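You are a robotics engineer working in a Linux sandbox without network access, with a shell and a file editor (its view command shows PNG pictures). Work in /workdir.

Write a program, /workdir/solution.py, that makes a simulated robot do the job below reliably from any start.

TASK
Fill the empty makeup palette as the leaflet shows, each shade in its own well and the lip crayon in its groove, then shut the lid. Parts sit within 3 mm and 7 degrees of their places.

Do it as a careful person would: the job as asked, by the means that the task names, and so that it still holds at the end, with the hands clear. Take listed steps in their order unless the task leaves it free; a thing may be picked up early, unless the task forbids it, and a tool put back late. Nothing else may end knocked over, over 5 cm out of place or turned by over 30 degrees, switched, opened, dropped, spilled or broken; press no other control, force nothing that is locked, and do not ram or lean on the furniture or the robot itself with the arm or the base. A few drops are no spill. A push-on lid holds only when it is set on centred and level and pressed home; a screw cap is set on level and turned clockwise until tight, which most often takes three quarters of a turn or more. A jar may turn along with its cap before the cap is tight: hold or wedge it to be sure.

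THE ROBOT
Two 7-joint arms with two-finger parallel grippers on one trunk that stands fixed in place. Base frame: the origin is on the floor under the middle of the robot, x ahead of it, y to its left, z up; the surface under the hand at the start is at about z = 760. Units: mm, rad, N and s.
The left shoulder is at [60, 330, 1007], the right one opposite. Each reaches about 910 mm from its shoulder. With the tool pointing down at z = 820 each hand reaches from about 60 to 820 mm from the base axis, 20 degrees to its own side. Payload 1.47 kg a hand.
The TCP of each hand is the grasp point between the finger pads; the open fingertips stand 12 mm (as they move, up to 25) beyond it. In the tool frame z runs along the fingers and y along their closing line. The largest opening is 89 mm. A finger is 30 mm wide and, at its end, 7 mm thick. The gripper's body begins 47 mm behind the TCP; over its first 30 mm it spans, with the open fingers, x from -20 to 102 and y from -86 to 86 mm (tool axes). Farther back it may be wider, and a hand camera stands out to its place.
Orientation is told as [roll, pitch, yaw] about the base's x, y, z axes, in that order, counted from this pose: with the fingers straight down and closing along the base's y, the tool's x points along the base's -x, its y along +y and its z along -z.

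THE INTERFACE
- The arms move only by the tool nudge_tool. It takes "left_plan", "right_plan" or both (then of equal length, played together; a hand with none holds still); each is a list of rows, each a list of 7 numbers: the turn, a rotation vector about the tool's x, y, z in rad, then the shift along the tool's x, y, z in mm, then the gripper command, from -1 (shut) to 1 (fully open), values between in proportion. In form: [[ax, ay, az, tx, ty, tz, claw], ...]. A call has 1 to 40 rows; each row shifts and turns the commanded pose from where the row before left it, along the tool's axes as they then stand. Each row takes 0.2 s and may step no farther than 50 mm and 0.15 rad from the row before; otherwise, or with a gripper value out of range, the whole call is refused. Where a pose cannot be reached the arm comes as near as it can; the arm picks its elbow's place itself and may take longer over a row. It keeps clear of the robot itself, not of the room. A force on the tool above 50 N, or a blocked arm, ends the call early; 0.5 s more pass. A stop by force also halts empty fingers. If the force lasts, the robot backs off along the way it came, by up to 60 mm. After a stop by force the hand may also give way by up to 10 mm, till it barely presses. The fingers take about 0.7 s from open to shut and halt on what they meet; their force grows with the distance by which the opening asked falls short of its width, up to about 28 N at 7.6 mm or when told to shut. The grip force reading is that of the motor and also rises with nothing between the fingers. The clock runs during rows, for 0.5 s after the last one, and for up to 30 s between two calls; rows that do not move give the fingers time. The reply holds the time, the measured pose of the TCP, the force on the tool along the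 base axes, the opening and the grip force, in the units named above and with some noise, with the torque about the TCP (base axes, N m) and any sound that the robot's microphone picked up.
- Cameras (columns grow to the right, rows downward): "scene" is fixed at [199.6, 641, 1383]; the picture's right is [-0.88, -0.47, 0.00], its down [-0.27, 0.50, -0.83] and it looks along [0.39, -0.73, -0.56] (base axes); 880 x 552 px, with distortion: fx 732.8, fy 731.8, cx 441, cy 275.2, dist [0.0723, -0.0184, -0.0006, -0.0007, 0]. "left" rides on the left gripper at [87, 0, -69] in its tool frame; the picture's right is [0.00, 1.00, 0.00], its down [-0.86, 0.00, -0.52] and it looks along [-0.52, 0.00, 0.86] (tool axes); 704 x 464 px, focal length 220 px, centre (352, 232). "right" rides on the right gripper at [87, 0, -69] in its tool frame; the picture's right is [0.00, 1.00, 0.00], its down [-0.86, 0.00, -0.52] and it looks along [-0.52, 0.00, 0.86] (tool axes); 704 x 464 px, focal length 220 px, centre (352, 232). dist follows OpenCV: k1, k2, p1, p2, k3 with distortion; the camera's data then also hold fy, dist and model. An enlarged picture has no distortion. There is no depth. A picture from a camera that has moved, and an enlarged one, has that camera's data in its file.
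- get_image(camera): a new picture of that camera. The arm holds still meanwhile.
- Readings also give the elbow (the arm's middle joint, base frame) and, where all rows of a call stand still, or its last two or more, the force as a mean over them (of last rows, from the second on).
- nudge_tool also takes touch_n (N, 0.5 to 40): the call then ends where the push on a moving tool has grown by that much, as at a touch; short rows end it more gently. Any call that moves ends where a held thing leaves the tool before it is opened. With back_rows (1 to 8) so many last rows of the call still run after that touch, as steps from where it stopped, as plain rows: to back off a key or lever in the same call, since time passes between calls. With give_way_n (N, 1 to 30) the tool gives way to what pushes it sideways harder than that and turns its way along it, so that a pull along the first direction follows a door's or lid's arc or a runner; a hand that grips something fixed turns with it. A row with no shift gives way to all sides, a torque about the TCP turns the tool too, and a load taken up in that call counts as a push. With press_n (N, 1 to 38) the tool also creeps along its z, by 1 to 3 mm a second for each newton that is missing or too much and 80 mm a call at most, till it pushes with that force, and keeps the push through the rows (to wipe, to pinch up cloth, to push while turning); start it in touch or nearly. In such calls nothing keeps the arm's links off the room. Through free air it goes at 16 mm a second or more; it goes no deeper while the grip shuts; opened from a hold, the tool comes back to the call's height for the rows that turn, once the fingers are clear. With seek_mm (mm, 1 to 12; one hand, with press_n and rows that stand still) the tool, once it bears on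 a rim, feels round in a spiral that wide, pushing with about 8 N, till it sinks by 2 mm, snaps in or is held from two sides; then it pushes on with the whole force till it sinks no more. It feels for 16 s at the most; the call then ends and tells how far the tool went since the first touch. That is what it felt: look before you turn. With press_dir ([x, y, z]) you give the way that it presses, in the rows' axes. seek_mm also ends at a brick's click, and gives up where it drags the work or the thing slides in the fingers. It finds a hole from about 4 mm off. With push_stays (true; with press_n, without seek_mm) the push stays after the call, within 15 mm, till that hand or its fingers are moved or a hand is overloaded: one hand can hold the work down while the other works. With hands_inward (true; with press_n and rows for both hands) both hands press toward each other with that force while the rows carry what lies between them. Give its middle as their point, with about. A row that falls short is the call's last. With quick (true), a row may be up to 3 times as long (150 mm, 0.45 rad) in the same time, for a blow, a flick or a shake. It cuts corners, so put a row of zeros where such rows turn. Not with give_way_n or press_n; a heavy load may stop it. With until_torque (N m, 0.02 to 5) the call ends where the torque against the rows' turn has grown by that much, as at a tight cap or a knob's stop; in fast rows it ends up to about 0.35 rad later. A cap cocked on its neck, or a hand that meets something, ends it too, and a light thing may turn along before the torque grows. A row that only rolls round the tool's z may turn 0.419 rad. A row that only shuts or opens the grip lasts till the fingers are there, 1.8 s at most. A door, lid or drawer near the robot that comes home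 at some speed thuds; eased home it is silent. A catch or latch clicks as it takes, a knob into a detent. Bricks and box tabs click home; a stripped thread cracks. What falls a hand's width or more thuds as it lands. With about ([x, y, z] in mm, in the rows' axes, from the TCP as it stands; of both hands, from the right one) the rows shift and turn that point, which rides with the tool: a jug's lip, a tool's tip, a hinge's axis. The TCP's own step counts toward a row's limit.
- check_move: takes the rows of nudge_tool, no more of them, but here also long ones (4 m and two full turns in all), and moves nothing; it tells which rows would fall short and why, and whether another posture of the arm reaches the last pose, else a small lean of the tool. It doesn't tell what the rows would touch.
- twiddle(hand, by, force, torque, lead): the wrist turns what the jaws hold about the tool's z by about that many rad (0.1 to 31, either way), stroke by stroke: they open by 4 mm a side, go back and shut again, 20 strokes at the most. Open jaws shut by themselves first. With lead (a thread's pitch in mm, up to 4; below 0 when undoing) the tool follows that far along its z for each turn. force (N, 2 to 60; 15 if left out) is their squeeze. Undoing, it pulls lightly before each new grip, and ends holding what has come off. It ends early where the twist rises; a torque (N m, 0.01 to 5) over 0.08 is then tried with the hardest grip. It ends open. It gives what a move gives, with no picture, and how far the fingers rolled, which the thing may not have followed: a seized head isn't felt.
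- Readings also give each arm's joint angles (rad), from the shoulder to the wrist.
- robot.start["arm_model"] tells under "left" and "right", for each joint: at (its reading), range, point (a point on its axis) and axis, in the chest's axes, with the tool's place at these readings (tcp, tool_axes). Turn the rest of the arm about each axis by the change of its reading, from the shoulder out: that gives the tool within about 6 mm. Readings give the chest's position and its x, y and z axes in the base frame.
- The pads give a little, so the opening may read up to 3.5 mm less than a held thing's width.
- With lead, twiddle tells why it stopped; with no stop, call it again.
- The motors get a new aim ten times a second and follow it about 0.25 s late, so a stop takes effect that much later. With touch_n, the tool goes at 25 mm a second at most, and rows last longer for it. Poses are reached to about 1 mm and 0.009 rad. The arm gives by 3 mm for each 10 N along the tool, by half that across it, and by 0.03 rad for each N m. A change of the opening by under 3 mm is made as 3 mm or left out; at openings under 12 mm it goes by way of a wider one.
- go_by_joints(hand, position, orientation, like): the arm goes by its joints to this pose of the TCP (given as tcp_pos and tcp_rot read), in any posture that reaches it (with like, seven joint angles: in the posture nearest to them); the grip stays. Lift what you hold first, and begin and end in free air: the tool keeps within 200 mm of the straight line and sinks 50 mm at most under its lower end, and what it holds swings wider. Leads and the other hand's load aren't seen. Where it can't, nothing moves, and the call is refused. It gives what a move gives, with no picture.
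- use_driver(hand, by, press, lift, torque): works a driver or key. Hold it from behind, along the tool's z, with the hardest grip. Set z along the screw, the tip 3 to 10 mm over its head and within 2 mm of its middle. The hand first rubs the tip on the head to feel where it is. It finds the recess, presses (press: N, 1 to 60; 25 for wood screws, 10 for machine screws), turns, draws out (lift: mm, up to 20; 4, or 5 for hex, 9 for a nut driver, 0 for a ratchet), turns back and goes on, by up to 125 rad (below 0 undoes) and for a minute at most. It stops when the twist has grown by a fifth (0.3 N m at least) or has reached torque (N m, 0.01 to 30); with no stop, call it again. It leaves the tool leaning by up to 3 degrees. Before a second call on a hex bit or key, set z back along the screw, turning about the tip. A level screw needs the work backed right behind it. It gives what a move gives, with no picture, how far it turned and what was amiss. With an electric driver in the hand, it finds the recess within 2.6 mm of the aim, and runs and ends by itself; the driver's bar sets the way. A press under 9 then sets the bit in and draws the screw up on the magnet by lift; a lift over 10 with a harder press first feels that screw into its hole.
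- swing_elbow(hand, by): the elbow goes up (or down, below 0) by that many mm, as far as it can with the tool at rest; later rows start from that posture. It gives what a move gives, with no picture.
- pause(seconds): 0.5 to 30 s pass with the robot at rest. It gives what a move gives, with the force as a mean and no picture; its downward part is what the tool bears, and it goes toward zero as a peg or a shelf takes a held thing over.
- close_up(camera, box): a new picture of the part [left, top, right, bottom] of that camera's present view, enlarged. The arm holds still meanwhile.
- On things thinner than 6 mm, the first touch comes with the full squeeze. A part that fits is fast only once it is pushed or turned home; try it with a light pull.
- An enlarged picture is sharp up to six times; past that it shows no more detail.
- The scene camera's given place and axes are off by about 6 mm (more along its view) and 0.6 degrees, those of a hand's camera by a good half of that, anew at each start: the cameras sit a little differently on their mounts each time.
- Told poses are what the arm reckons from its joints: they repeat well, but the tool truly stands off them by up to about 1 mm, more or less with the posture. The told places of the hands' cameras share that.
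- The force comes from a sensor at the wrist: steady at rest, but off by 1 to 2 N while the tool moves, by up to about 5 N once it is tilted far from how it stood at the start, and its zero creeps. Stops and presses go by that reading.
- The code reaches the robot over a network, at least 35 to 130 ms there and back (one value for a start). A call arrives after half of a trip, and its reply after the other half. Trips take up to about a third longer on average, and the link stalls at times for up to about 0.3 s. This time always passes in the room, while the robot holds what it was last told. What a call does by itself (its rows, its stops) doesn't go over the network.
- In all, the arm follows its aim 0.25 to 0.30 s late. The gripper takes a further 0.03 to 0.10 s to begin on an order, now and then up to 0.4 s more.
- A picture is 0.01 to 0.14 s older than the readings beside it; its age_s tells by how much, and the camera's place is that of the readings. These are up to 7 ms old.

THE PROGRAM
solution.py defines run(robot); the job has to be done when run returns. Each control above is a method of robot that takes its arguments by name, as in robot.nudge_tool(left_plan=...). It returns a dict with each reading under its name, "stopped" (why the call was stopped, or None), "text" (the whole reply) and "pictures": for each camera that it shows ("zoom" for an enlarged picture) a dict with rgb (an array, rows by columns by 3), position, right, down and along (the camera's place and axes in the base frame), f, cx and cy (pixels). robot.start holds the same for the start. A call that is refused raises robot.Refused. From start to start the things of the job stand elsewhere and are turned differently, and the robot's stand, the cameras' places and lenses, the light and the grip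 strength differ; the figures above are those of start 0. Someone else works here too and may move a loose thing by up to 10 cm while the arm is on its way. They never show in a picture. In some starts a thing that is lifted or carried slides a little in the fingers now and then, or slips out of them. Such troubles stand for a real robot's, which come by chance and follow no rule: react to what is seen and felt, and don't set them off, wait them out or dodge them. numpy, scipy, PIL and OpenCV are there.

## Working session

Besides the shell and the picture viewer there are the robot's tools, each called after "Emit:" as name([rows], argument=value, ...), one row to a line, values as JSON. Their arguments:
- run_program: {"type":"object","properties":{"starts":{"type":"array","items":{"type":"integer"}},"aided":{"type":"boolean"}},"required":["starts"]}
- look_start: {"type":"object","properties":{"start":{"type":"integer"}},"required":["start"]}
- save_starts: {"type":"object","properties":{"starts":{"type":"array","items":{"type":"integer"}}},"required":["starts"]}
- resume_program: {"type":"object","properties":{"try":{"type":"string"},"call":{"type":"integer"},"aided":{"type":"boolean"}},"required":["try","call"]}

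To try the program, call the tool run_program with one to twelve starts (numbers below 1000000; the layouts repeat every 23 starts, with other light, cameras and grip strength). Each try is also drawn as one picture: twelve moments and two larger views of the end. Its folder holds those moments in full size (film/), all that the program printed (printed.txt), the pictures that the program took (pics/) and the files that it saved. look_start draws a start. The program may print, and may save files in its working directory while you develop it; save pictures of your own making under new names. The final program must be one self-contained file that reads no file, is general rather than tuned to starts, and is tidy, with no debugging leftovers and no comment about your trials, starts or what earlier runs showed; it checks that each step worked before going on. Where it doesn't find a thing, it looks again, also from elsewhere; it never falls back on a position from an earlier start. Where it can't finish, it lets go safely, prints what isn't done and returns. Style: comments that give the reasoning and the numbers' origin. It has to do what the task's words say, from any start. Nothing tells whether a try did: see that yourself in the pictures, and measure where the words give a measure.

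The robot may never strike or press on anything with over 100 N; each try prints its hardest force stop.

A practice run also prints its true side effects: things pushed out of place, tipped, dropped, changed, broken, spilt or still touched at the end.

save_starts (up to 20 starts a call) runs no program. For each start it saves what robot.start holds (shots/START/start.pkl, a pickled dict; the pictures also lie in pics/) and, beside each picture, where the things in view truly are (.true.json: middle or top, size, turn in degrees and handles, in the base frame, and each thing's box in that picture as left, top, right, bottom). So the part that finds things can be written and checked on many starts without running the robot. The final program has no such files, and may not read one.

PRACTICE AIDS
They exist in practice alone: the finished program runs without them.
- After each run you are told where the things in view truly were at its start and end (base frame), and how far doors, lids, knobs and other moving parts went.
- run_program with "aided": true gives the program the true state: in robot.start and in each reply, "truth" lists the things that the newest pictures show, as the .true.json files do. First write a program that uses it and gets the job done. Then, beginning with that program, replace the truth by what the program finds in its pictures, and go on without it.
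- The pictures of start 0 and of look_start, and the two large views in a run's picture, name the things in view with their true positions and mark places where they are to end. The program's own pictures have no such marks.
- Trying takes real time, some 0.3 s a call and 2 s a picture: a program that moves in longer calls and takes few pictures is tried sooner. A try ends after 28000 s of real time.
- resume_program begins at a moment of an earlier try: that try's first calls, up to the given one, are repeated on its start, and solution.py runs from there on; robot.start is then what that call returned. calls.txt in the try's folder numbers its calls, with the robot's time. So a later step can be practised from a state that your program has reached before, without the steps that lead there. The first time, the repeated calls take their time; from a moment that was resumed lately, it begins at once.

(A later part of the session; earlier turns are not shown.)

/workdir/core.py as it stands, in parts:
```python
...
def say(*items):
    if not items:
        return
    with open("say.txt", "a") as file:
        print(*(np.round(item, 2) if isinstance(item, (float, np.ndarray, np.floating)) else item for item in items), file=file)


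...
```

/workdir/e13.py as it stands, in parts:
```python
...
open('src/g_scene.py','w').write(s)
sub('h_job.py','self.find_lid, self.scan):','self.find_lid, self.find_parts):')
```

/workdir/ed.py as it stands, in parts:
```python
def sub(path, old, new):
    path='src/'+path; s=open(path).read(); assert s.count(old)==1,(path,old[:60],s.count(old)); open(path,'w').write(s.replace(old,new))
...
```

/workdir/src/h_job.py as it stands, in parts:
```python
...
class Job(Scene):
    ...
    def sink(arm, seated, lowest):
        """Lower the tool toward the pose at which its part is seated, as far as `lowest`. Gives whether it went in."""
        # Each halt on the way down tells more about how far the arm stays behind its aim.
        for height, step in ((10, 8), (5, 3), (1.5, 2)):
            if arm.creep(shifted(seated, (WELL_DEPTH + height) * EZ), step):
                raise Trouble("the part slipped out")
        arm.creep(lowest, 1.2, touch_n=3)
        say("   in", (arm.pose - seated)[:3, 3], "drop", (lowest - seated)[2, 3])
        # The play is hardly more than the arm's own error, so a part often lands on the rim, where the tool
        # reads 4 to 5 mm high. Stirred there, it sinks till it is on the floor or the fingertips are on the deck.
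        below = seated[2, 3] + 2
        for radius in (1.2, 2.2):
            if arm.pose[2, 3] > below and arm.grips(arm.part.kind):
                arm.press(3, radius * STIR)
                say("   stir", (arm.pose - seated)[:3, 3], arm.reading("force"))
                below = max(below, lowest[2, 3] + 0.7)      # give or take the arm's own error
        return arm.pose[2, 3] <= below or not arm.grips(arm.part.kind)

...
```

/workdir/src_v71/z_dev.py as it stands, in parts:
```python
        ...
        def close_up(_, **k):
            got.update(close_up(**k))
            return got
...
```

View /workdir/v/rec073a.png

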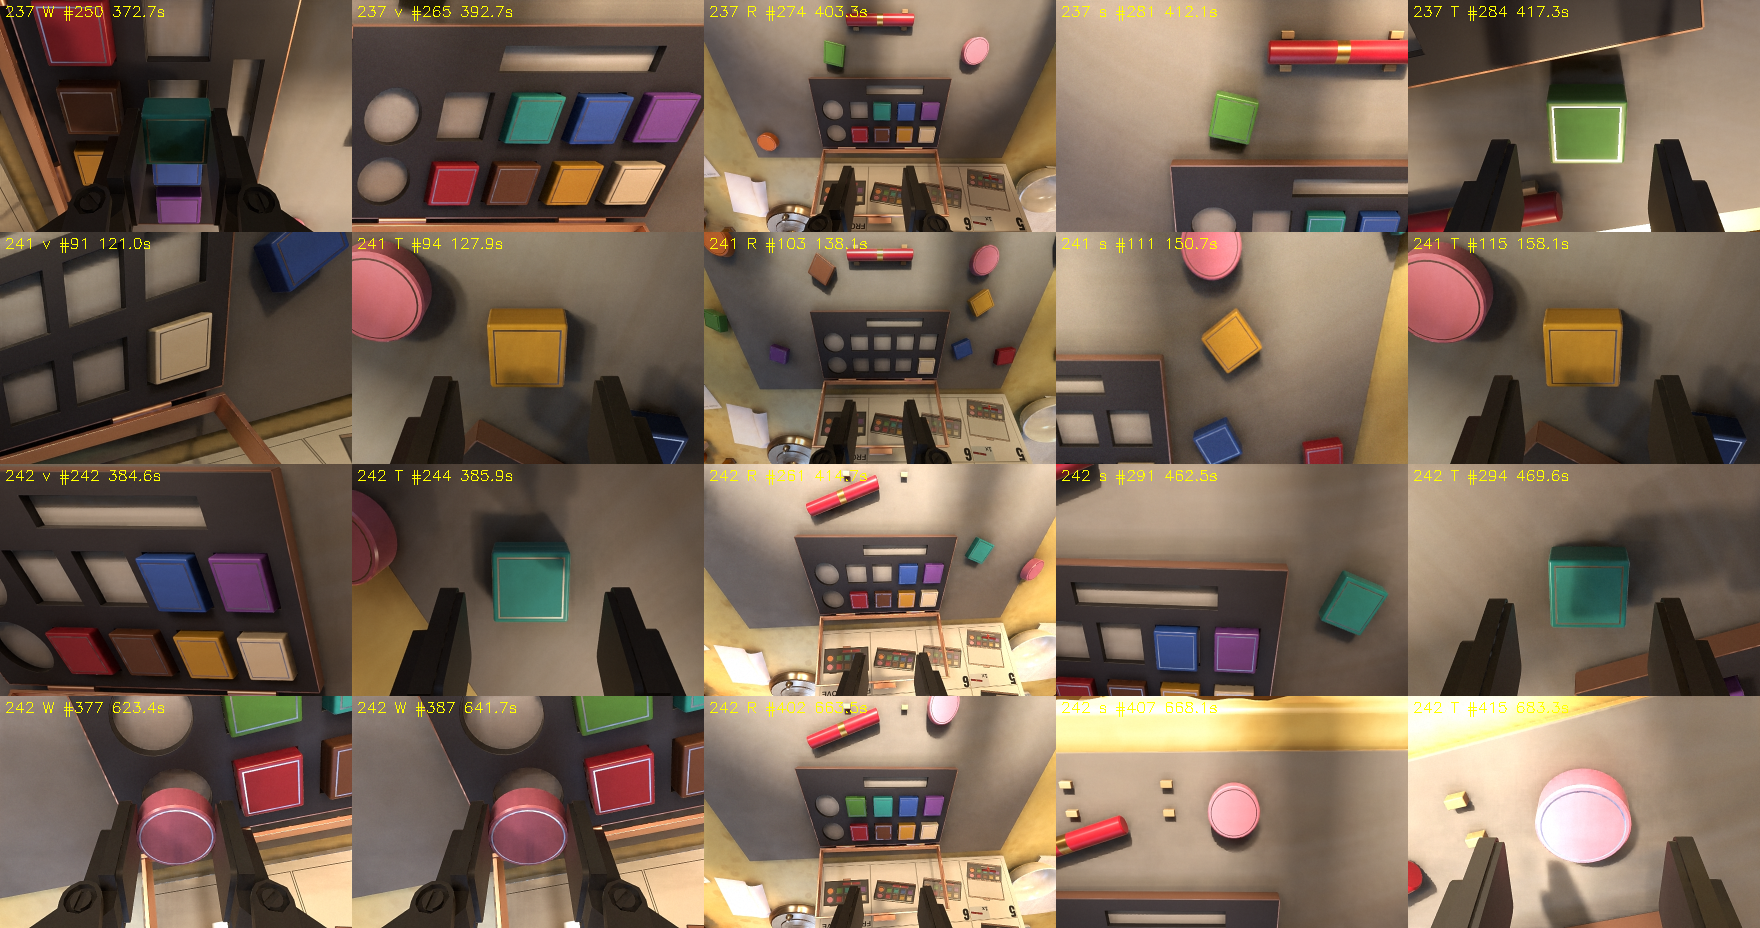

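View /workdir/v/rec073b.png

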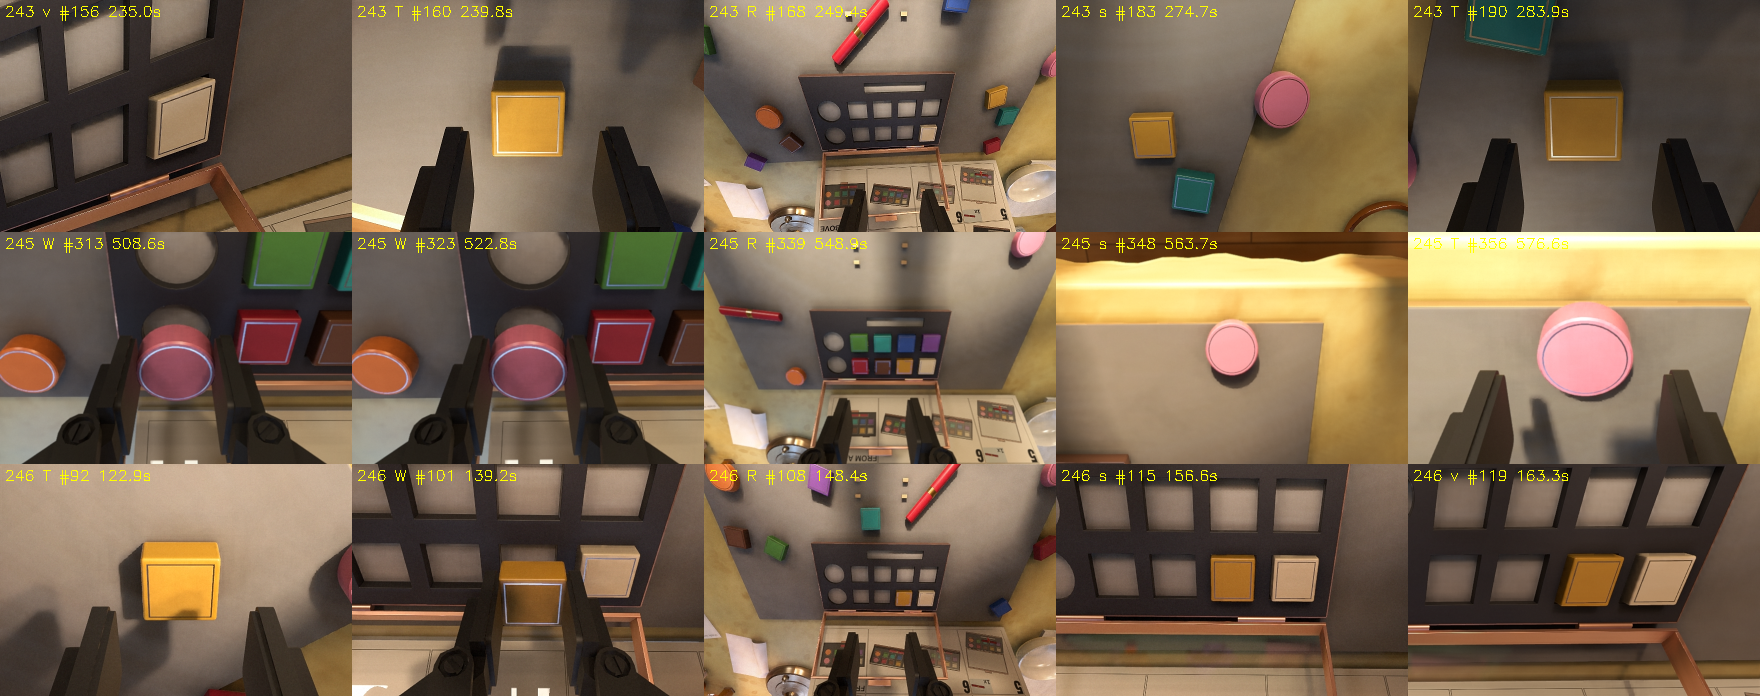

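```bash
cd /workdir && sed -n 292,340p runs/073_start245/calls.txt | tr '\n' ';'; echo; sed -n 357,402p runs/073_start242/calls.txt | tr '\n' ';'; echo; cat mk_res2.py | head -60; cat src/z_dev.py | head -80
```

```text
292 476.3 s nudge_tool;293 477.6 s nudge_tool;294 478.9 s nudge_tool;295 481.4 s nudge_tool;296 481.5 s close_up;297 483.6 s nudge_tool;298 483.7 s close_up;299 486.9 s nudge_tool;300 489.4 s nudge_tool;301 490.8 s nudge_tool;302 492.1 s nudge_tool;303 493.4 s nudge_tool;304 494.7 s nudge_tool;305 494.8 s close_up;306 497.8 s nudge_tool;307 499.1 s nudge_tool;308 500.4 s nudge_tool;309 501.7 s nudge_tool;310 503.0 s nudge_tool;311 507.1 s nudge_tool;312 507.2 s close_up;313 508.6 s nudge_tool;314 510.1 s nudge_tool;315 511.4 s nudge_tool;316 512.7 s nudge_tool;317 516.2 s nudge_tool;318 517.5 s nudge_tool;319 517.6 s close_up;320 518.7 s nudge_tool;321 519.8 s nudge_tool;322 520.9 s nudge_tool;323 522.8 s nudge_tool;324 524.1 s nudge_tool;325 525.4 s nudge_tool;326 528.5 s nudge_tool;327 529.8 s nudge_tool;328 531.1 s nudge_tool;329 532.3 s nudge_tool;330 533.8 s nudge_tool;331 537.2 s nudge_tool;332 538.5 s nudge_tool;333 539.9 s nudge_tool;334 541.1 s nudge_tool;335 542.4 s nudge_tool;336 542.6 s close_up;337 546.4 s nudge_tool;338 547.7 s nudge_tool;339 548.9 s nudge_tool;340 550.2 s nudge_tool;
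357 594.1 s nudge_tool;358 594.2 s close_up;359 597.3 s nudge_tool;360 600.5 s nudge_tool;361 600.5 s close_up;362 604.2 s nudge_tool;363 605.4 s nudge_tool;364 606.5 s nudge_tool;365 607.8 s nudge_tool;366 609.0 s nudge_tool;367 612.4 s nudge_tool;368 612.4 s close_up;369 613.7 s nudge_tool;370 615.1 s nudge_tool;371 616.3 s nudge_tool;372 617.5 s nudge_tool;373 618.6 s swing_elbow;374 621.2 s nudge_tool;375 622.4 s nudge_tool;376 622.5 s close_up;377 623.4 s nudge_tool;378 624.4 s nudge_tool;379 625.4 s nudge_tool;380 627.2 s nudge_tool;381 628.4 s nudge_tool;382 629.6 s nudge_tool;383 632.8 s nudge_tool;384 636.4 s nudge_tool;385 636.5 s close_up;386 640.5 s nudge_tool;387 641.7 s nudge_tool;388 642.9 s nudge_tool;389 644.1 s nudge_tool;390 645.3 s nudge_tool;391 649.8 s nudge_tool;392 651.0 s nudge_tool;393 652.1 s nudge_tool;394 653.4 s nudge_tool;395 654.5 s nudge_tool;396 654.6 s close_up;397 655.7 s nudge_tool;398 657.3 s nudge_tool;399 658.5 s nudge_tool;400 659.7 s nudge_tool;401 662.3 s nudge_tool;402 663.5 s nudge_tool;
"""solution.py that goes on with the job from the middle of a run: run prefix, seated wells"""
import sys
from lg import *
r=Run(sys.argv[1]); sc=scene_of(r); seated=eval(sys.argv[2]); stop=int(sys.argv[3])
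mounts={x['view']['hand']:x['view']['mount'].tolist() for x in r.log if x['view']}
open('solution.py','w').write(open('core.py').read()+f'''

def _run(robot):
    pics = {{}}
    for h in SIDE:
        got = robot.get_image(camera=h); pics.update(got["pictures"])
    class R:
        start = dict(robot.pause(seconds=0.5), pictures=pics)
        def __getattr__(s, k): return getattr(robot, k)
    job = Job(R()); job.case = np.array({sc.case.tolist()}); job.leaflet = np.array({sc.leaflet.tolist()})
    job.seated = {{w: Part(WELLS[w][0], seat_of(job.case, w), np.full(3, 255.), 3) for w in {seated}}}
    for h, m in {mounts}.items():
        job.arms[h].mount = np.array(m); job.arms[h].opening = job.arms[h].width
    job.light = np.ones(3); job.empty_hands()
    t0, overlook = R.start["time"], job.overlook
    def capped(*a, **k):
        if max(arm.reply["time"] for arm in job.arms.values()) > t0 + 1200: raise SystemExit
        return overlook(*a, **k)
    job.overlook = capped
    for step in (job.find_case, job.read_leaflet, job.find_lid, lambda: job.scan(job.case[:3, 3])):
        job.persist(step)
    print(job.persist(lambda: {stop} in job.seated or job.fill({stop}), lambda: {stop} in job.seated, tries=8))
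''')


# ---- development only ----
LOG = []
_look, _fit_part, _fit_case, _search_pans, _run, _lid_angle = Arm.look, fit_part, fit_case, search_pans, run, lid_angle
_count = [0]


def diff(a, b):
    e = inverse(a) @ b
    return e[:3, 3], np.degrees(turn_vector(e[:3, :3]))


def news(reply, options):
    items = ["    stop: " + reply["stopped"][:110]] if reply["stopped"] and "touch_n" not in options else []
    return items + [f"    {line} {reply['time']}" for line in reply["text"].splitlines() if "heard" in line]


def say(*items):
    if not items:
        return
    with open("say.txt", "a") as file:
        print(*(np.round(item, 2) if isinstance(item, (float, np.ndarray, np.floating)) else item for item in items), file=file)


def _dev_look(self, point, zoom):
    close_up, got = self.robot.close_up, {}

    class Spy:
        def close_up(_, **k):
            got.update(close_up(**k))
            return got
    robot, self.robot = self.robot, Spy()
    try:
        view = _look(self, point, zoom)
    finally:
        self.robot = robot
    view.info = dict(index=_count[0], hand=self.hand, mount=self.mount, tcp=self.pose, width=self.width, truth=got.get("truth"), time=self.reply["time"])
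    _count[0] += 1
    return view


def _plain(solids):
    return [(s.pose, s.half, s.margin, s.cylinder) for s in solids]


def _caller():
    import sys
    return sys._getframe(2).f_code.co_name + "/" + sys._getframe(3).f_code.co_name


def fit_part(view, kind, rough, spread=ANYHOW, hiding=()):
    r = _fit_part(view, kind, rough, spread, hiding)
    LOG.append(dict(what="part", by=_caller(), view=getattr(view, "info", None), kind=kind, rough=rough, spread=spread, hiding=_plain(hiding),
                    result=r and (r.pose, r.quality, r.colours[0])))
    return r


def fit_case(view, rough, filled=(), spread=LYING, reaches=(10, 7, 4, 2, 1.2), hiding=()):
    r = _fit_case(view, rough, filled, spread, reaches, hiding)
    LOG.append(dict(what="case", by=_caller(), view=getattr(view, "info", None), rough=rough, filled=list(filled), spread=spread, reaches=reaches,
                    hiding=_plain(hiding), result=r))
    return r


def search_pans(view, patches):
    r = _search_pans(view, patches)
    LOG.append(dict(what="search", by=_caller(), view=view.info, patches=patches, result=[(p.kind, p.pose, p.quality, p.colours[0]) for p in r]))
    return r


def lid_angle(view, case):
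    r = _lid_angle(view, case)
    LOG.append(dict(what="lid", by=_caller(), view=view.info, case=case, result=r))
    return r


def run(robot):
    import pickle
    np.set_printoptions(suppress=True, precision=2, linewidth=200)
```

```bash
cd /workdir && python3 - <<'E'
import glob,os
for s,want in ((245,(294,339)),(242,(359,402))):
    calls=[l.split() for l in open(f"runs/073_start{s}/calls.txt")]
    cu=[int(c[0]) for c in calls if c[3]=="close_up"]
    fs=[int(os.path.basename(f)[:3]) for f in sorted(glob.glob(f"runs/073_start{s}/pics/*.json"))[3:]]
    m=dict(zip(fs,cu)); a,b=m[want[0]],m[want[1]]
    print(s,[(f,m[f]) for f in fs if want[0]<=f<=want[1]])
    print("; ".join(f"{c[0]} +{float(c[1])-float(p[1]):.1f} {c[3][:5]}" for p,c in zip(calls[a-1:b],calls[a:b+1])))
E
```

```text
245 [(294, 255), (302, 262), (313, 272), (323, 282), (339, 296)]
256 +1.4 nudge; 257 +1.7 nudge; 258 +1.3 nudge; 259 +1.3 nudge; 260 +3.5 nudge; 261 +1.3 nudge; 262 +0.1 close; 263 +1.1 nudge; 264 +1.1 nudge; 265 +1.1 nudge; 266 +1.9 nudge; 267 +4.9 nudge; 268 +4.9 nudge; 269 +1.0 nudge; 270 +1.3 nudge; 271 +1.3 nudge; 272 +0.2 close; 273 +1.1 nudge; 274 +1.0 nudge; 275 +1.1 nudge; 276 +1.9 nudge; 277 +4.9 nudge; 278 +5.0 nudge; 279 +1.1 nudge; 280 +1.3 nudge; 281 +1.3 nudge; 282 +0.2 close; 283 +1.0 nudge; 284 +1.1 nudge; 285 +1.1 nudge; 286 +2.2 nudge; 287 +4.9 nudge; 288 +4.9 nudge; 289 +1.0 nudge; 290 +2.6 nudge; 291 +3.1 nudge; 292 +2.5 nudge; 293 +1.3 nudge; 294 +1.3 nudge; 295 +2.5 nudge; 296 +0.1 close; 297 +2.1 nudge
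242 [(359, 315), (366, 322), (377, 332), (387, 342), (402, 356)]
316 +1.2 nudge; 317 +1.7 nudge; 318 +1.2 nudge; 319 +1.2 nudge; 320 +2.6 nudge; 321 +1.2 nudge; 322 +0.1 close; 323 +0.9 nudge; 324 +1.0 nudge; 325 +1.0 nudge; 326 +1.6 nudge; 327 +4.8 nudge; 328 +4.8 nudge; 329 +1.0 nudge; 330 +1.2 nudge; 331 +1.2 nudge; 332 +0.1 close; 333 +1.0 nudge; 334 +1.0 nudge; 335 +1.0 nudge; 336 +1.8 nudge; 337 +4.8 nudge; 338 +4.8 nudge; 339 +1.0 nudge; 340 +1.2 nudge; 341 +1.2 nudge; 342 +0.0 close; 343 +1.0 nudge; 344 +1.0 nudge; 345 +1.0 nudge; 346 +1.8 nudge; 347 +4.8 nudge; 348 +4.8 nudge; 349 +1.0 nudge; 350 +1.7 nudge; 351 +2.4 nudge; 352 +2.6 nudge; 353 +1.2 nudge; 354 +1.2 nudge; 355 +2.2 nudge; 356 +0.1 close; 357 +1.9 nudge
```

```bash
cd /workdir && cat > solution.py <<'E'
def run(robot):
    s = robot.start
    for h in ("left", "right"):
        print(h, s[h + "_tcp_pos"], s[h + "_tcp_rot"], s[h + "_force"], s[h + "_gripper_width"])
    print(s.get("stopped"))
    r = robot.pause(seconds=0.6)
    print(r["left_force"], r["right_force"])
    h = min(("left", "right"), key=lambda h: s[h + "_tcp_pos"][2])
    g = robot.close_up(camera=h, box=[232, 120, 472, 280])
    for t in g.get("truth") or []:
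        print(t)
E
```

```text
(no output)
```

Emit:
resume_program(try="073_start245", call=268, aided=true)

```text
start 245: the program ran to its end; ended at 431 s after 2 calls; force stops 0; side effects: pal case is still touched; pal pink is still touched; picture: runs/074_start245/film.png
truly, at the start (base frame, mm): refill case middle [587.0, -20.0, 773.0], turned -90.0 degrees; eyeshadow refill middle [435.0, -258.0, 773.0], turned -136.0 degrees; eyeshadow refill middle [584.0, 263.0, 770.0], turned 7.0 degrees; eyeshadow refill middle [473.0, -155.0, 773.0], turned -87.0 degrees; eyeshadow refill middle [660.0, 179.0, 773.0], turned 179.0 degrees; eyeshadow refill middle [422.0, -132.0, 773.0], turned -108.0 degrees; eyeshadow refill middle [430.0, 106.0, 773.0], turned 149.0 degrees; eyeshadow refill middle [582.0, 183.0, 773.0], turned -87.0 degrees; eyeshadow refill middle [627.0, -309.0, 770.0], turned -26.0 degrees; blush refill middle [432.0, 185.0, 773.0], turned -4.0 degrees; blush refill middle [649.0, -193.0, 773.0], turned 128.0 degrees; lip crayon middle [528.0, -236.0, 773.0], turned -96.0 degrees; project board middle [552.0, -20.0, 765.0], turned -90.0 degrees; bangle middle [599.0, 370.0, 765.0], turned -81.0 degrees; refill case lid middle [696.0, -20.0, 833.0], turned to 120.0 degrees (shut 0.0, open 120.0); palette leaflet middle [799.0, 76.0, 893.0], turned -90.0 degrees
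truly, at the end (base frame, mm): refill case middle [587.0, -20.0, 773.0], turned -90.0 degrees; eyeshadow refill middle [622.0, 68.0, 781.0], turned -90.0 degrees; eyeshadow refill middle [622.0, 25.0, 781.0], turned -89.0 degrees; eyeshadow refill middle [622.0, -15.0, 781.0], turned -90.0 degrees; eyeshadow refill middle [621.0, -59.0, 781.0], turned 90.0 degrees; eyeshadow refill middle [575.0, 69.0, 781.0], turned -90.0 degrees; eyeshadow refill middle [576.0, 25.0, 781.0], turned 180.0 degrees; eyeshadow refill middle [576.0, -16.0, 781.0], turned -90.0 degrees; eyeshadow refill middle [576.0, -58.0, 781.0], turned 0.0 degrees; blush refill middle [622.0, -105.0, 783.0], turned -4.0 degrees; blush refill middle [649.0, -193.0, 773.0], turned 128.0 degrees; lip crayon middle [528.0, -236.0, 773.0], turned -96.0 degrees; refill case lid middle [695.0, -20.0, 833.0], turned to 120.0 degrees (shut 0.0, open 120.0); project board middle [552.0, -20.0, 765.0], turned -90.0 degrees; palette leaflet middle [799.0, 76.0, 893.0], turned -90.0 degrees; mirror light knob middle [862.0, -271.0, 790.0], turned to 0.0 degrees (shut 0.0, open 120.0)
truly, parts that move: refill case lid turns from 0 (shut) to 120 (open) degrees: 120 at the start, 120 to 120 on the way, 120 at the end; palette lid turns from 0 (shut) to 135 (open) degrees: -0 at the start, -0 to -0 on the way, -0 at the end; mirror head turns from 0 (shut) to 180 (open) degrees: 0 at the start, 0 to 0 on the way, 0 at the end; mirror light knob turns from 0 (shut) to 120 (open) degrees: 0 at the start, 0 to 0 on the way, 0 at the end
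.3, -1.0, 2.4] 36.0
None
[-0.4, -0.2, -0.6] [0.1, -1.0, 2.5]
{'name': 'refill case', 'centre': [587.0, -20.0, 773.0], 'size': [232.0, 128.0, 14.0], 'yaw': -90.0, 'tilt': 0, 'foot_top_z': [766.0, 780.0]}
{'name': 'eyeshadow refill', 'centre': [622.0, 68.0, 781.0], 'size': [30.0, 30.0, 14.0], 'yaw': -90.0, 'tilt': 0, 'foot_top_z': [774.0, 788.0]}
{'name': 'eyeshadow refill', 'centre': [622.0, 25.0, 781.0], 'size': [30.0, 30.0, 14.0], 'yaw': -89.0, 'tilt': 0, 'foot_top_z': [774.0, 788.0]}
{'name': 'eyeshadow refill', 'centre': [622.0, -15.0, 781.0], 'size': [30.0, 30.0, 14.0], 'yaw': -90.0, 'tilt': 0, 'foot_top_z': [774.0, 788.0]}
{'name': 'eyeshadow refill', 'centre': [621.0, -59.0, 781.0], 'size': [30.0, 30.0, 14.0], 'yaw': 90.0, 'tilt': 0, 'foot_top_z': [774.0, 788.0]}
{'name': 'eyeshadow refill', 'centre': [575.0, 69.0, 781.0], 'size': [30.0, 30.0, 14.0], 'yaw': -90.0, 'tilt': 0, 'foot_top_z': [774.0, 788.0]}
{'name': 'eyeshadow refill', 'centre': [576.0, 25.0, 781.0], 'size': [30.0, 30.0, 14.0], 'yaw': 180.0, 'tilt': 0, 'foot_top_z': [774.0, 788.0]}
{'name': 'eyeshadow refill', 'centre': [576.0, -16.0, 781.0], 'size': [30.0, 30.0, 14.0], 'yaw': -90.0, 'tilt': 0, 'foot_top_z': [774.0, 788.0]}
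{'name': 'eyeshadow refill', 'centre': [576.0, -58.0, 781.0], 'size': [30.0, 30.0, 14.0], 'yaw': 0.0, 'tilt': 0, 'foot_top_z': [774.0, 788.0]}
{'name': 'blush refill', 'centre': [622.0, -105.0, 783.0], 'size': [36.0, 36.0, 14.0], 'yaw': -4.0, 'tilt': 0, 'foot_top_z': [775.0, 790.0]}
{'name': 'blush refill', 'centre': [649.0, -193.0, 773.0], 'size': [36.0, 36.0, 14.0], 'yaw': 128.0, 'tilt': 0, 'foot_top_z': [766.0, 780.0]}
{'name': 'lip crayon', 'centre': [528.0, -236.0, 773.0], 'size': [95.0, 14.0, 14.0], 'yaw': -96.0, 'tilt': 0, 'foot_top_z': [766.0, 780.0]}
{'name': 'refill case lid', 'centre': [695.0, -20.0, 833.0], 'handles': [[731.0, -20.0, 892.0]], 'moves': 'turns', 'axis': [0.0, 1.0, 0.0], 'pivot': [653.0, -20.0, 780.0], 'now': 120.0, 'shut_open': [0.0, 120.0]}
{'name': 'project board', 'centre': [552.0, -20.0, 765.0], 'size': [540.0, 270.0, 11.0], 'yaw': -90.0, 'tilt': 0, 'foot_top_z': [760.0, 771.0]}
{'name': 'palette leaflet', 'centre': [799.0, 76.0, 893.0], 'size': [420.0, 193.0, 265.0], 'yaw': -90.0, 'tilt': 0, 'foot_top_z': [760.0, 1025.0]}
{'name': 'mirror light knob', 'centre': [862.0, -271.0, 790.0], 'handles': [[862.0, -271.0, 792.0]], 'moves': 'turns', 'axis': [0.0, 0.0, -1.0], 'pivot': [862.0, -271.0, 783.0], 'now': 0.0, 'shut_open': [0.0, 120.0]}
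```

```bash
cd /workdir && cp solution.py probe.py && cp final_v71.py solution.py && d=$(ls -dt runs/*/ | head -1) && echo $d && cut -c1-330 $d/printed.txt; ls $d/pics | tail -4
```

```text
runs/074_start245/
left [399.6, 440.4, 1017.8] [0.0, 0.0, 0.852] [-0.3, -0.2, -0.6] 34.8
right [621.3, -104.3, 805.8] [0.0, 0.003, 0.002] [0.3, -1.0, 2.4] 36.0
None
[-0.4, -0.2, -0.6] [0.1, -1.0, 2.5]
{'name': 'refill case', 'centre': [587.0, -20.0, 773.0], 'size': [232.0, 128.0, 14.0], 'yaw': -90.0, 'tilt': 0, 'foot_top_z': [766.0, 780.0]}
{'name': 'eyeshadow refill', 'centre': [622.0, 68.0, 781.0], 'size': [30.0, 30.0, 14.0], 'yaw': -90.0, 'tilt': 0, 'foot_top_z': [774.0, 788.0]}
{'name': 'eyeshadow refill', 'centre': [622.0, 25.0, 781.0], 'size': [30.0, 30.0, 14.0], 'yaw': -89.0, 'tilt': 0, 'foot_top_z': [774.0, 788.0]}
{'name': 'eyeshadow refill', 'centre': [622.0, -15.0, 781.0], 'size': [30.0, 30.0, 14.0], 'yaw': -90.0, 'tilt': 0, 'foot_top_z': [774.0, 788.0]}
{'name': 'eyeshadow refill', 'centre': [621.0, -59.0, 781.0], 'size': [30.0, 30.0, 14.0], 'yaw': 90.0, 'tilt': 0, 'foot_top_z': [774.0, 788.0]}
{'name': 'eyeshadow refill', 'centre': [575.0, 69.0, 781.0], 'size': [30.0, 30.0, 14.0], 'yaw': -90.0, 'tilt': 0, 'foot_top_z': [774.0, 788.0]}
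{'name': 'eyeshadow refill', 'centre': [576.0, 25.0, 781.0], 'size': [30.0, 30.0, 14.0], 'yaw': 180.0, 'tilt': 0, 'foot_top_z': [774.0, 788.0]}
{'name': 'eyeshadow refill', 'centre': [576.0, -16.0, 781.0], 'size': [30.0, 30.0, 14.0], 'yaw': -90.0, 'tilt': 0, 'foot_top_z': [774.0, 788.0]}
{'name': 'eyeshadow refill', 'centre': [576.0, -58.0, 781.0], 'size': [30.0, 30.0, 14.0], 'yaw': 0.0, 'tilt': 0, 'foot_top_z': [774.0, 788.0]}
{'name': 'blush refill', 'centre': [622.0, -105.0, 783.0], 'size': [36.0, 36.0, 14.0], 'yaw': -4.0, 'tilt': 0, 'foot_top_z': [775.0, 790.0]}
{'name': 'blush refill', 'centre': [649.0, -193.0, 773.0], 'size': [36.0, 36.0, 14.0], 'yaw': 128.0, 'tilt': 0, 'foot_top_z': [766.0, 780.0]}
{'name': 'lip crayon', 'centre': [528.0, -236.0, 773.0], 'size': [95.0, 14.0, 14.0], 'yaw': -96.0, 'tilt': 0, 'foot_top_z': [766.0, 780.0]}
{'name': 'refill case lid', 'centre': [695.0, -20.0, 833.0], 'handles': [[731.0, -20.0, 892.0]], 'moves': 'turns', 'axis': [0.0, 1.0, 0.0], 'pivot': [653.0, -20.0, 780.0], 'now': 120.0, 'shut_open': [0.0, 120.0]}
{'name': 'project board', 'centre': [552.0, -20.0, 765.0], 'size': [540.0, 270.0, 11.0], 'yaw': -90.0, 'tilt': 0, 'foot_top_z': [760.0, 771.0]}
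{'name': 'palette leaflet', 'centre': [799.0, 76.0, 893.0], 'size': [420.0, 193.0, 265.0], 'yaw': -90.0, 'tilt': 0, 'foot_top_z': [760.0, 1025.0]}
{'name': 'mirror light knob', 'centre': [862.0, -271.0, 790.0], 'handles': [[862.0, -271.0, 792.0]], 'moves': 'turns', 'axis': [0.0, 0.0, -1.0], 'pivot': [862.0, -271.0, 783.0], 'now': 0.0, 'shut_open': [0.0, 120.0]}
312_zoom.json
312_zoom.png
```

```bash
cd /workdir && cat > solution.py <<'E'
def run(robot):
    s = robot.start
    h = min(("left", "right"), key=lambda h: s[h + "_tcp_pos"][2])
    print(h, s[h + "_tcp_pos"], s[h + "_tcp_rot"], s[h + "_force"], s[h + "_gripper_width"], s.get("stopped"))
    g = robot.close_up(camera=h, box=[232, 120, 472, 280])
    for t in g.get("truth") or []:
        if "blush" in t["name"]:
            print(t)
E
cp solution.py probe.py
```

```text
(no output)
```

Emit:
resume_program(try="073_start245", call=265, aided=true)

```text
start 245: the program ran to its end; ended at 418 s after 1 calls; force stops 0; side effects: pal pink is still touched; picture: runs/075_start245/film.png
truly, at the start (base frame, mm): refill case middle [587.0, -20.0, 773.0], turned -90.0 degrees; eyeshadow refill middle [435.0, -258.0, 773.0], turned -136.0 degrees; eyeshadow refill middle [584.0, 263.0, 770.0], turned 7.0 degrees; eyeshadow refill middle [473.0, -155.0, 773.0], turned -87.0 degrees; eyeshadow refill middle [660.0, 179.0, 773.0], turned 179.0 degrees; eyeshadow refill middle [422.0, -132.0, 773.0], turned -108.0 degrees; eyeshadow refill middle [430.0, 106.0, 773.0], turned 149.0 degrees; eyeshadow refill middle [582.0, 183.0, 773.0], turned -87.0 degrees; eyeshadow refill middle [627.0, -309.0, 770.0], turned -26.0 degrees; blush refill middle [432.0, 185.0, 773.0], turned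 -4.0 degrees; blush refill middle [649.0, -193.0, 773.0], turned 128.0 degrees; lip crayon middle [528.0, -236.0, 773.0], turned -96.0 degrees; project board middle [552.0, -20.0, 765.0], turned -90.0 degrees; bangle middle [599.0, 370.0, 765.0], turned -81.0 degrees; refill case lid middle [696.0, -20.0, 833.0], turned to 120.0 degrees (shut 0.0, open 120.0); palette leaflet middle [799.0, 76.0, 893.0], turned -90.0 degrees
truly, at the end (base frame, mm): refill case middle [587.0, -20.0, 773.0], turned -90.0 degrees; eyeshadow refill middle [622.0, 68.0, 781.0], turned -90.0 degrees; eyeshadow refill middle [622.0, 25.0, 781.0], turned -89.0 degrees; eyeshadow refill middle [622.0, -15.0, 781.0], turned -90.0 degrees; eyeshadow refill middle [621.0, -59.0, 781.0], turned 90.0 degrees; eyeshadow refill middle [575.0, 69.0, 781.0], turned -90.0 degrees; eyeshadow refill middle [576.0, 25.0, 781.0], turned 180.0 degrees; eyeshadow refill middle [576.0, -16.0, 781.0], turned -90.0 degrees; eyeshadow refill middle [576.0, -58.0, 781.0], turned 0.0 degrees; blush refill middle [622.0, -106.0, 788.0], turned -4.0 degrees; blush refill middle [649.0, -193.0, 773.0], turned 128.0 degrees; lip crayon middle [528.0, -236.0, 773.0], turned -96.0 degrees; refill case lid middle [695.0, -20.0, 833.0], turned to 120.0 degrees (shut 0.0, open 120.0); project board middle [552.0, -20.0, 765.0], turned -90.0 degrees; palette leaflet middle [799.0, 76.0, 893.0], turned -90.0 degrees; mirror light knob middle [862.0, -271.0, 790.0], turned to 0.0 degrees (shut 0.0, open 120.0)
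truly, parts that move: refill case lid turns from 0 (shut) to 120 (open) degrees: 120 at the start, 120 to 120 on the way, 120 at the end; palette lid turns from 0 (shut) to 135 (open) degrees: -0 at the start, -0 to -0 on the way, -0 at the end; mirror head turns from 0 (shut) to 180 (open) degrees: 0 at the start, 0 to 0 on the way, 0 at the end; mirror light knob turns from 0 (shut) to 120 (open) degrees: 0 at the start, 0 to 0 on the way, 0 at the end
right [621.6, -105.6, 810.7] [0.003, -0.004, 0.009] [-0.4, -0.6, -0.4] 36.0 None
{'name': 'blush refill', 'centre': [622.0, -106.0, 788.0], 'size': [36.0, 36.0, 14.0], 'yaw': -4.0, 'tilt': 0, 'foot_top_z': [781.0, 795.0]}
{'name': 'blush refill', 'centre': [649.0, -193.0, 773.0], 'size': [36.0, 36.0, 14.0], 'yaw': 128.0, 'tilt': 0, 'foot_top_z': [766.0, 780.0]}
```

Emit:
resume_program(try="073_start242", call=325, aided=true)

```text
start 242: the program ran to its end; ended at 533 s after 1 calls; force stops 0; side effects: pal pink is still touched; picture: runs/076_start242/film.png
truly, at the start (base frame, mm): refill case middle [687.0, -70.0, 773.0], turned -90.0 degrees; eyeshadow refill middle [664.0, -257.0, 773.0], turned 127.0 degrees; eyeshadow refill middle [718.0, 145.0, 773.0], turned -126.0 degrees; eyeshadow refill middle [514.0, -163.0, 772.0], turned 35.0 degrees; eyeshadow refill middle [738.0, 221.0, 769.0], turned -55.0 degrees; eyeshadow refill middle [512.0, -222.0, 772.0], turned 16.0 degrees; eyeshadow refill middle [553.0, 36.0, 773.0], turned 55.0 degrees; eyeshadow refill middle [627.0, 149.0, 773.0], turned -118.0 degrees; eyeshadow refill middle [562.0, -295.0, 773.0], turned 147.0 degrees; blush refill middle [677.0, 203.0, 772.0], turned -5.0 degrees; blush refill middle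 [628.0, -360.0, 767.0], turned 5.0 degrees; lip crayon middle [578.0, -113.0, 773.0], turned 107.0 degrees
truly, at the end (base frame, mm): refill case middle [685.0, -69.0, 773.0], turned -90.0 degrees; eyeshadow refill middle [722.0, 18.0, 781.0], turned 90.0 degrees; eyeshadow refill middle [721.0, -23.0, 781.0], turned -90.0 degrees; eyeshadow refill middle [720.0, -65.0, 781.0], turned 179.0 degrees; eyeshadow refill middle [720.0, -108.0, 781.0], turned -90.0 degrees; eyeshadow refill middle [675.0, 18.0, 781.0], turned 90.0 degrees; eyeshadow refill middle [675.0, -24.0, 781.0], turned 90.0 degrees; eyeshadow refill middle [675.0, -65.0, 781.0], turned -91.0 degrees; eyeshadow refill middle [674.0, -107.0, 781.0], turned -180.0 degrees; blush refill middle [720.0, -155.0, 788.0], turned -5.0 degrees; blush refill middle [628.0, -360.0, 767.0], turned 5.0 degrees; lip crayon middle [578.0, -113.0, 773.0], turned 107.0 degrees; refill case lid middle [794.0, -70.0, 833.0], turned to 120.0 degrees (shut 0.0, open 120.0); project board middle [652.0, -70.0, 765.0], turned -90.0 degrees; palette leaflet middle [900.0, 5.0, 893.0], turned -90.0 degrees; mirror light knob middle [962.0, -321.0, 790.0], turned to 0.0 degrees (shut 0.0, open 120.0)
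truly, parts that move: refill case lid turns from 0 (shut) to 120 (open) degrees: 120 at the start, 120 to 120 on the way, 120 at the end; mirror light knob turns from 0 (shut) to 120 (open) degrees: 0 at the start, 0 to 0 on the way, 0 at the end; mirror head turns from 0 (shut) to 180 (open) degrees: 0 at the start, 0 to 0 on the way, 0 at the end
right [720.4, -155.9, 810.1] [0.0, 0.0, -0.267] [0.0, 0.2, -0.4] 35.2 None
{'name': 'blush refill', 'centre': [720.0, -155.0, 788.0], 'size': [36.0, 36.0, 14.0], 'yaw': -5.0, 'tilt': 0, 'foot_top_z': [780.0, 795.0]}
{'name': 'blush refill', 'centre': [628.0, -360.0, 767.0], 'size': [36.0, 36.0, 14.0], 'yaw': 5.0, 'tilt': 0, 'foot_top_z': [760.0, 774.0]}
```

Emit:
resume_program(try="073_start242", call=328, aided=true)

```text
start 242: the program ran to its end; ended at 544 s after 1 calls; force stops 0; side effects: pal case is still touched; pal pink is still touched; picture: runs/077_start242/film.png
truly, at the start (base frame, mm): refill case middle [687.0, -70.0, 773.0], turned -90.0 degrees; eyeshadow refill middle [664.0, -257.0, 773.0], turned 127.0 degrees; eyeshadow refill middle [718.0, 145.0, 773.0], turned -126.0 degrees; eyeshadow refill middle [514.0, -163.0, 772.0], turned 35.0 degrees; eyeshadow refill middle [738.0, 221.0, 769.0], turned -55.0 degrees; eyeshadow refill middle [512.0, -222.0, 772.0], turned 16.0 degrees; eyeshadow refill middle [553.0, 36.0, 773.0], turned 55.0 degrees; eyeshadow refill middle [627.0, 149.0, 773.0], turned -118.0 degrees; eyeshadow refill middle [562.0, -295.0, 773.0], turned 147.0 degrees; blush refill middle [677.0, 203.0, 772.0], turned -5.0 degrees; blush refill middle [628.0, -360.0, 767.0], turned 5.0 degrees; lip crayon middle [578.0, -113.0, 773.0], turned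 107.0 degrees
truly, at the end (base frame, mm): refill case middle [686.0, -69.0, 773.0], turned -90.0 degrees; eyeshadow refill middle [722.0, 18.0, 781.0], turned 90.0 degrees; eyeshadow refill middle [721.0, -23.0, 781.0], turned -90.0 degrees; eyeshadow refill middle [720.0, -65.0, 781.0], turned 179.0 degrees; eyeshadow refill middle [720.0, -107.0, 781.0], turned -90.0 degrees; eyeshadow refill middle [675.0, -24.0, 781.0], turned 90.0 degrees; eyeshadow refill middle [675.0, -65.0, 781.0], turned -91.0 degrees; eyeshadow refill middle [674.0, -107.0, 781.0], turned -180.0 degrees; blush refill middle [720.0, -154.0, 783.0], turned -4.0 degrees; blush refill middle [628.0, -360.0, 767.0], turned 5.0 degrees; refill case lid middle [794.0, -70.0, 833.0], turned to 120.0 degrees (shut 0.0, open 120.0); project board middle [652.0, -70.0, 765.0], turned -90.0 degrees; palette leaflet middle [900.0, 5.0, 893.0], turned -90.0 degrees; mirror light knob middle [962.0, -321.0, 790.0], turned to 0.0 degrees (shut 0.0, open 120.0); paper tissue middle [917.0, -417.0, 762.0], its own corners [[859.0, -352.0, 762.0], [831.0, -441.0, 760.0], [974.0, -486.0, 760.0], [1002.0, -390.0, 760.0]], 99% lying open; makeup mirror middle [1028.0, -316.0, 929.0], turned -90.0 degrees
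truly, parts that move: refill case lid turns from 0 (shut) to 120 (open) degrees: 120 at the start, 120 to 120 on the way, 120 at the end; mirror light knob turns from 0 (shut) to 120 (open) degrees: 0 at the start, 0 to 0 on the way, 0 at the end
right [720.7, -155.3, 805.4] [0.007, 0.0, -0.26] [1.1, 1.2, 2.1] 35.2 None
{'name': 'blush refill', 'centre': [720.0, -154.0, 783.0], 'size': [36.0, 36.0, 14.0], 'yaw': -4.0, 'tilt': 0, 'foot_top_z': [776.0, 790.0]}
{'name': 'blush refill', 'centre': [628.0, -360.0, 767.0], 'size': [36.0, 36.0, 14.0], 'yaw': 5.0, 'tilt': 0, 'foot_top_z': [760.0, 774.0]}
```

```bash
cd /workdir && cp final_v71.py solution.py && for d in runs/075_* runs/076_* runs/077_*; do echo $d; cut -c1-220 $d/printed.txt; done
```

```text
runs/075_start245
right [621.6, -105.6, 810.7] [0.003, -0.004, 0.009] [-0.4, -0.6, -0.4] 36.0 None
{'name': 'blush refill', 'centre': [622.0, -106.0, 788.0], 'size': [36.0, 36.0, 14.0], 'yaw': -4.0, 'tilt': 0, 'foot_top_z': [781.0, 795.0]}
{'name': 'blush refill', 'centre': [649.0, -193.0, 773.0], 'size': [36.0, 36.0, 14.0], 'yaw': 128.0, 'tilt': 0, 'foot_top_z': [766.0, 780.0]}
runs/076_start242
right [720.4, -155.9, 810.1] [0.0, 0.0, -0.267] [0.0, 0.2, -0.4] 35.2 None
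{'name': 'blush refill', 'centre': [720.0, -155.0, 788.0], 'size': [36.0, 36.0, 14.0], 'yaw': -5.0, 'tilt': 0, 'foot_top_z': [780.0, 795.0]}
{'name': 'blush refill', 'centre': [628.0, -360.0, 767.0], 'size': [36.0, 36.0, 14.0], 'yaw': 5.0, 'tilt': 0, 'foot_top_z': [760.0, 774.0]}
runs/077_start242
right [720.7, -155.3, 805.4] [0.007, 0.0, -0.26] [1.1, 1.2, 2.1] 35.2 None
{'name': 'blush refill', 'centre': [720.0, -154.0, 783.0], 'size': [36.0, 36.0, 14.0], 'yaw': -4.0, 'tilt': 0, 'foot_top_z': [776.0, 790.0]}
{'name': 'blush refill', 'centre': [628.0, -360.0, 767.0], 'size': [36.0, 36.0, 14.0], 'yaw': 5.0, 'tilt': 0, 'foot_top_z': [760.0, 774.0]}
```

```bash
cd /workdir && python3 - <<'E'
import glob,re
import numpy as np
num=r"[-+]?\d*\.?\d+(?:e[-+]?\d+)?"
rows=[]
for f in sorted(glob.glob("runs/0[4-7]*/say.txt")):
    L=open(f).read().splitlines()
    for i,l in enumerate(L):
        if l.startswith("   in ") and "drop" in l:
            v=[float(x) for x in re.findall(num,l)]
            st=[];j=i+1
            while j<len(L) and (L[j].startswith("   stir") or L[j].startswith("    ")):
                if L[j].startswith("   stir"): st.append([float(x) for x in re.findall(num,L[j])][2])
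                j+=1
            rows.append((f[5:-8],v[2],v[3],st))
print(len(rows),"insertions;",sum(len(r[3])>=1 for r in rows),"stirred;",sum(len(r[3])==2 for r in rows),"twice")
for r in rows:
    if len(r[3])==2: print(r)
one=np.array([(r[2],r[3][0]) for r in rows if len(r[3])==1]); print("one stir: max height",one[:,1].max(),"max over drop",np.sort(one[:,1]-one[:,0])[-5:])
print("drops",np.percentile([r[2] for r in rows],[50,90,99,100]))
E
```

```text
398 insertions; 182 stirred; 17 twice
('051_start72', 4.43, 0.0, [4.33, 4.33])
('051_start76', 5.05, 0.0, [4.75, 0.05])
('054_start70', 4.95, 0.0, [5.05, 5.65])
('054_start72', 4.75, 0.5, [3.95, -0.15])
('054_start73', 19.38, 0.0, [18.98, 18.88])
('054_start73', 18.84, 0.96, [18.84, 18.84])
('054_start73', 19.43, 1.51, [19.43, 19.43])
('054_start73', 19.41, 1.83, [19.51, 19.51])
('054_start73', 14.43, 1.65, [13.63, 4.23])
('054_start73', 4.19, 1.39, [3.89, 3.89])
('054_start73', 5.13, 1.89, [4.53, 4.23])
('059_start103', 5.45, 3.37, [3.75, 3.55])
('059_start103', 6.27, 1.56, [5.87, 0.57])
('072_start216', 2.83, 2.14, [2.53, 2.53])
('072_start216', 2.15, 1.86, [2.25, 2.45])
('072_start216', 2.67, 2.02, [2.47, 2.47])
('072_start230', 3.99, 0.64, [3.99, 4.09])
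one stir: max height 4.39 max over drop [0.4  0.41 0.58 0.62 0.74]
drops [0.     1.89   3.7315 5.37  ]
```

```bash
cd /workdir && python3 - <<'E'
from ed import sub
sub("h_job.py", "                below = max(below, lowest[2, 3] + 0.7)      # give or take the arm's own error\n",
    "                below = max(below, lowest[2, 3]) + 0.6      # each stir makes the rim less likely than an error\n")
E
./final.sh && cp final.py solution.py && cp final.py final_v72.py && rm -rf src_v72 && cp -r src src_v72 && diff final_v71.py solution.py; awk 'length>120' final.py; python3 names.py; python3 -m py_compile solution.py && echo ok
```

```text
1786c1786
<                 below = max(below, lowest[2, 3] + 0.7)      # give or take the arm's own error
---
>                 below = max(below, lowest[2, 3]) + 0.6      # each stir makes the rim less likely than an error
unused []
ok
```

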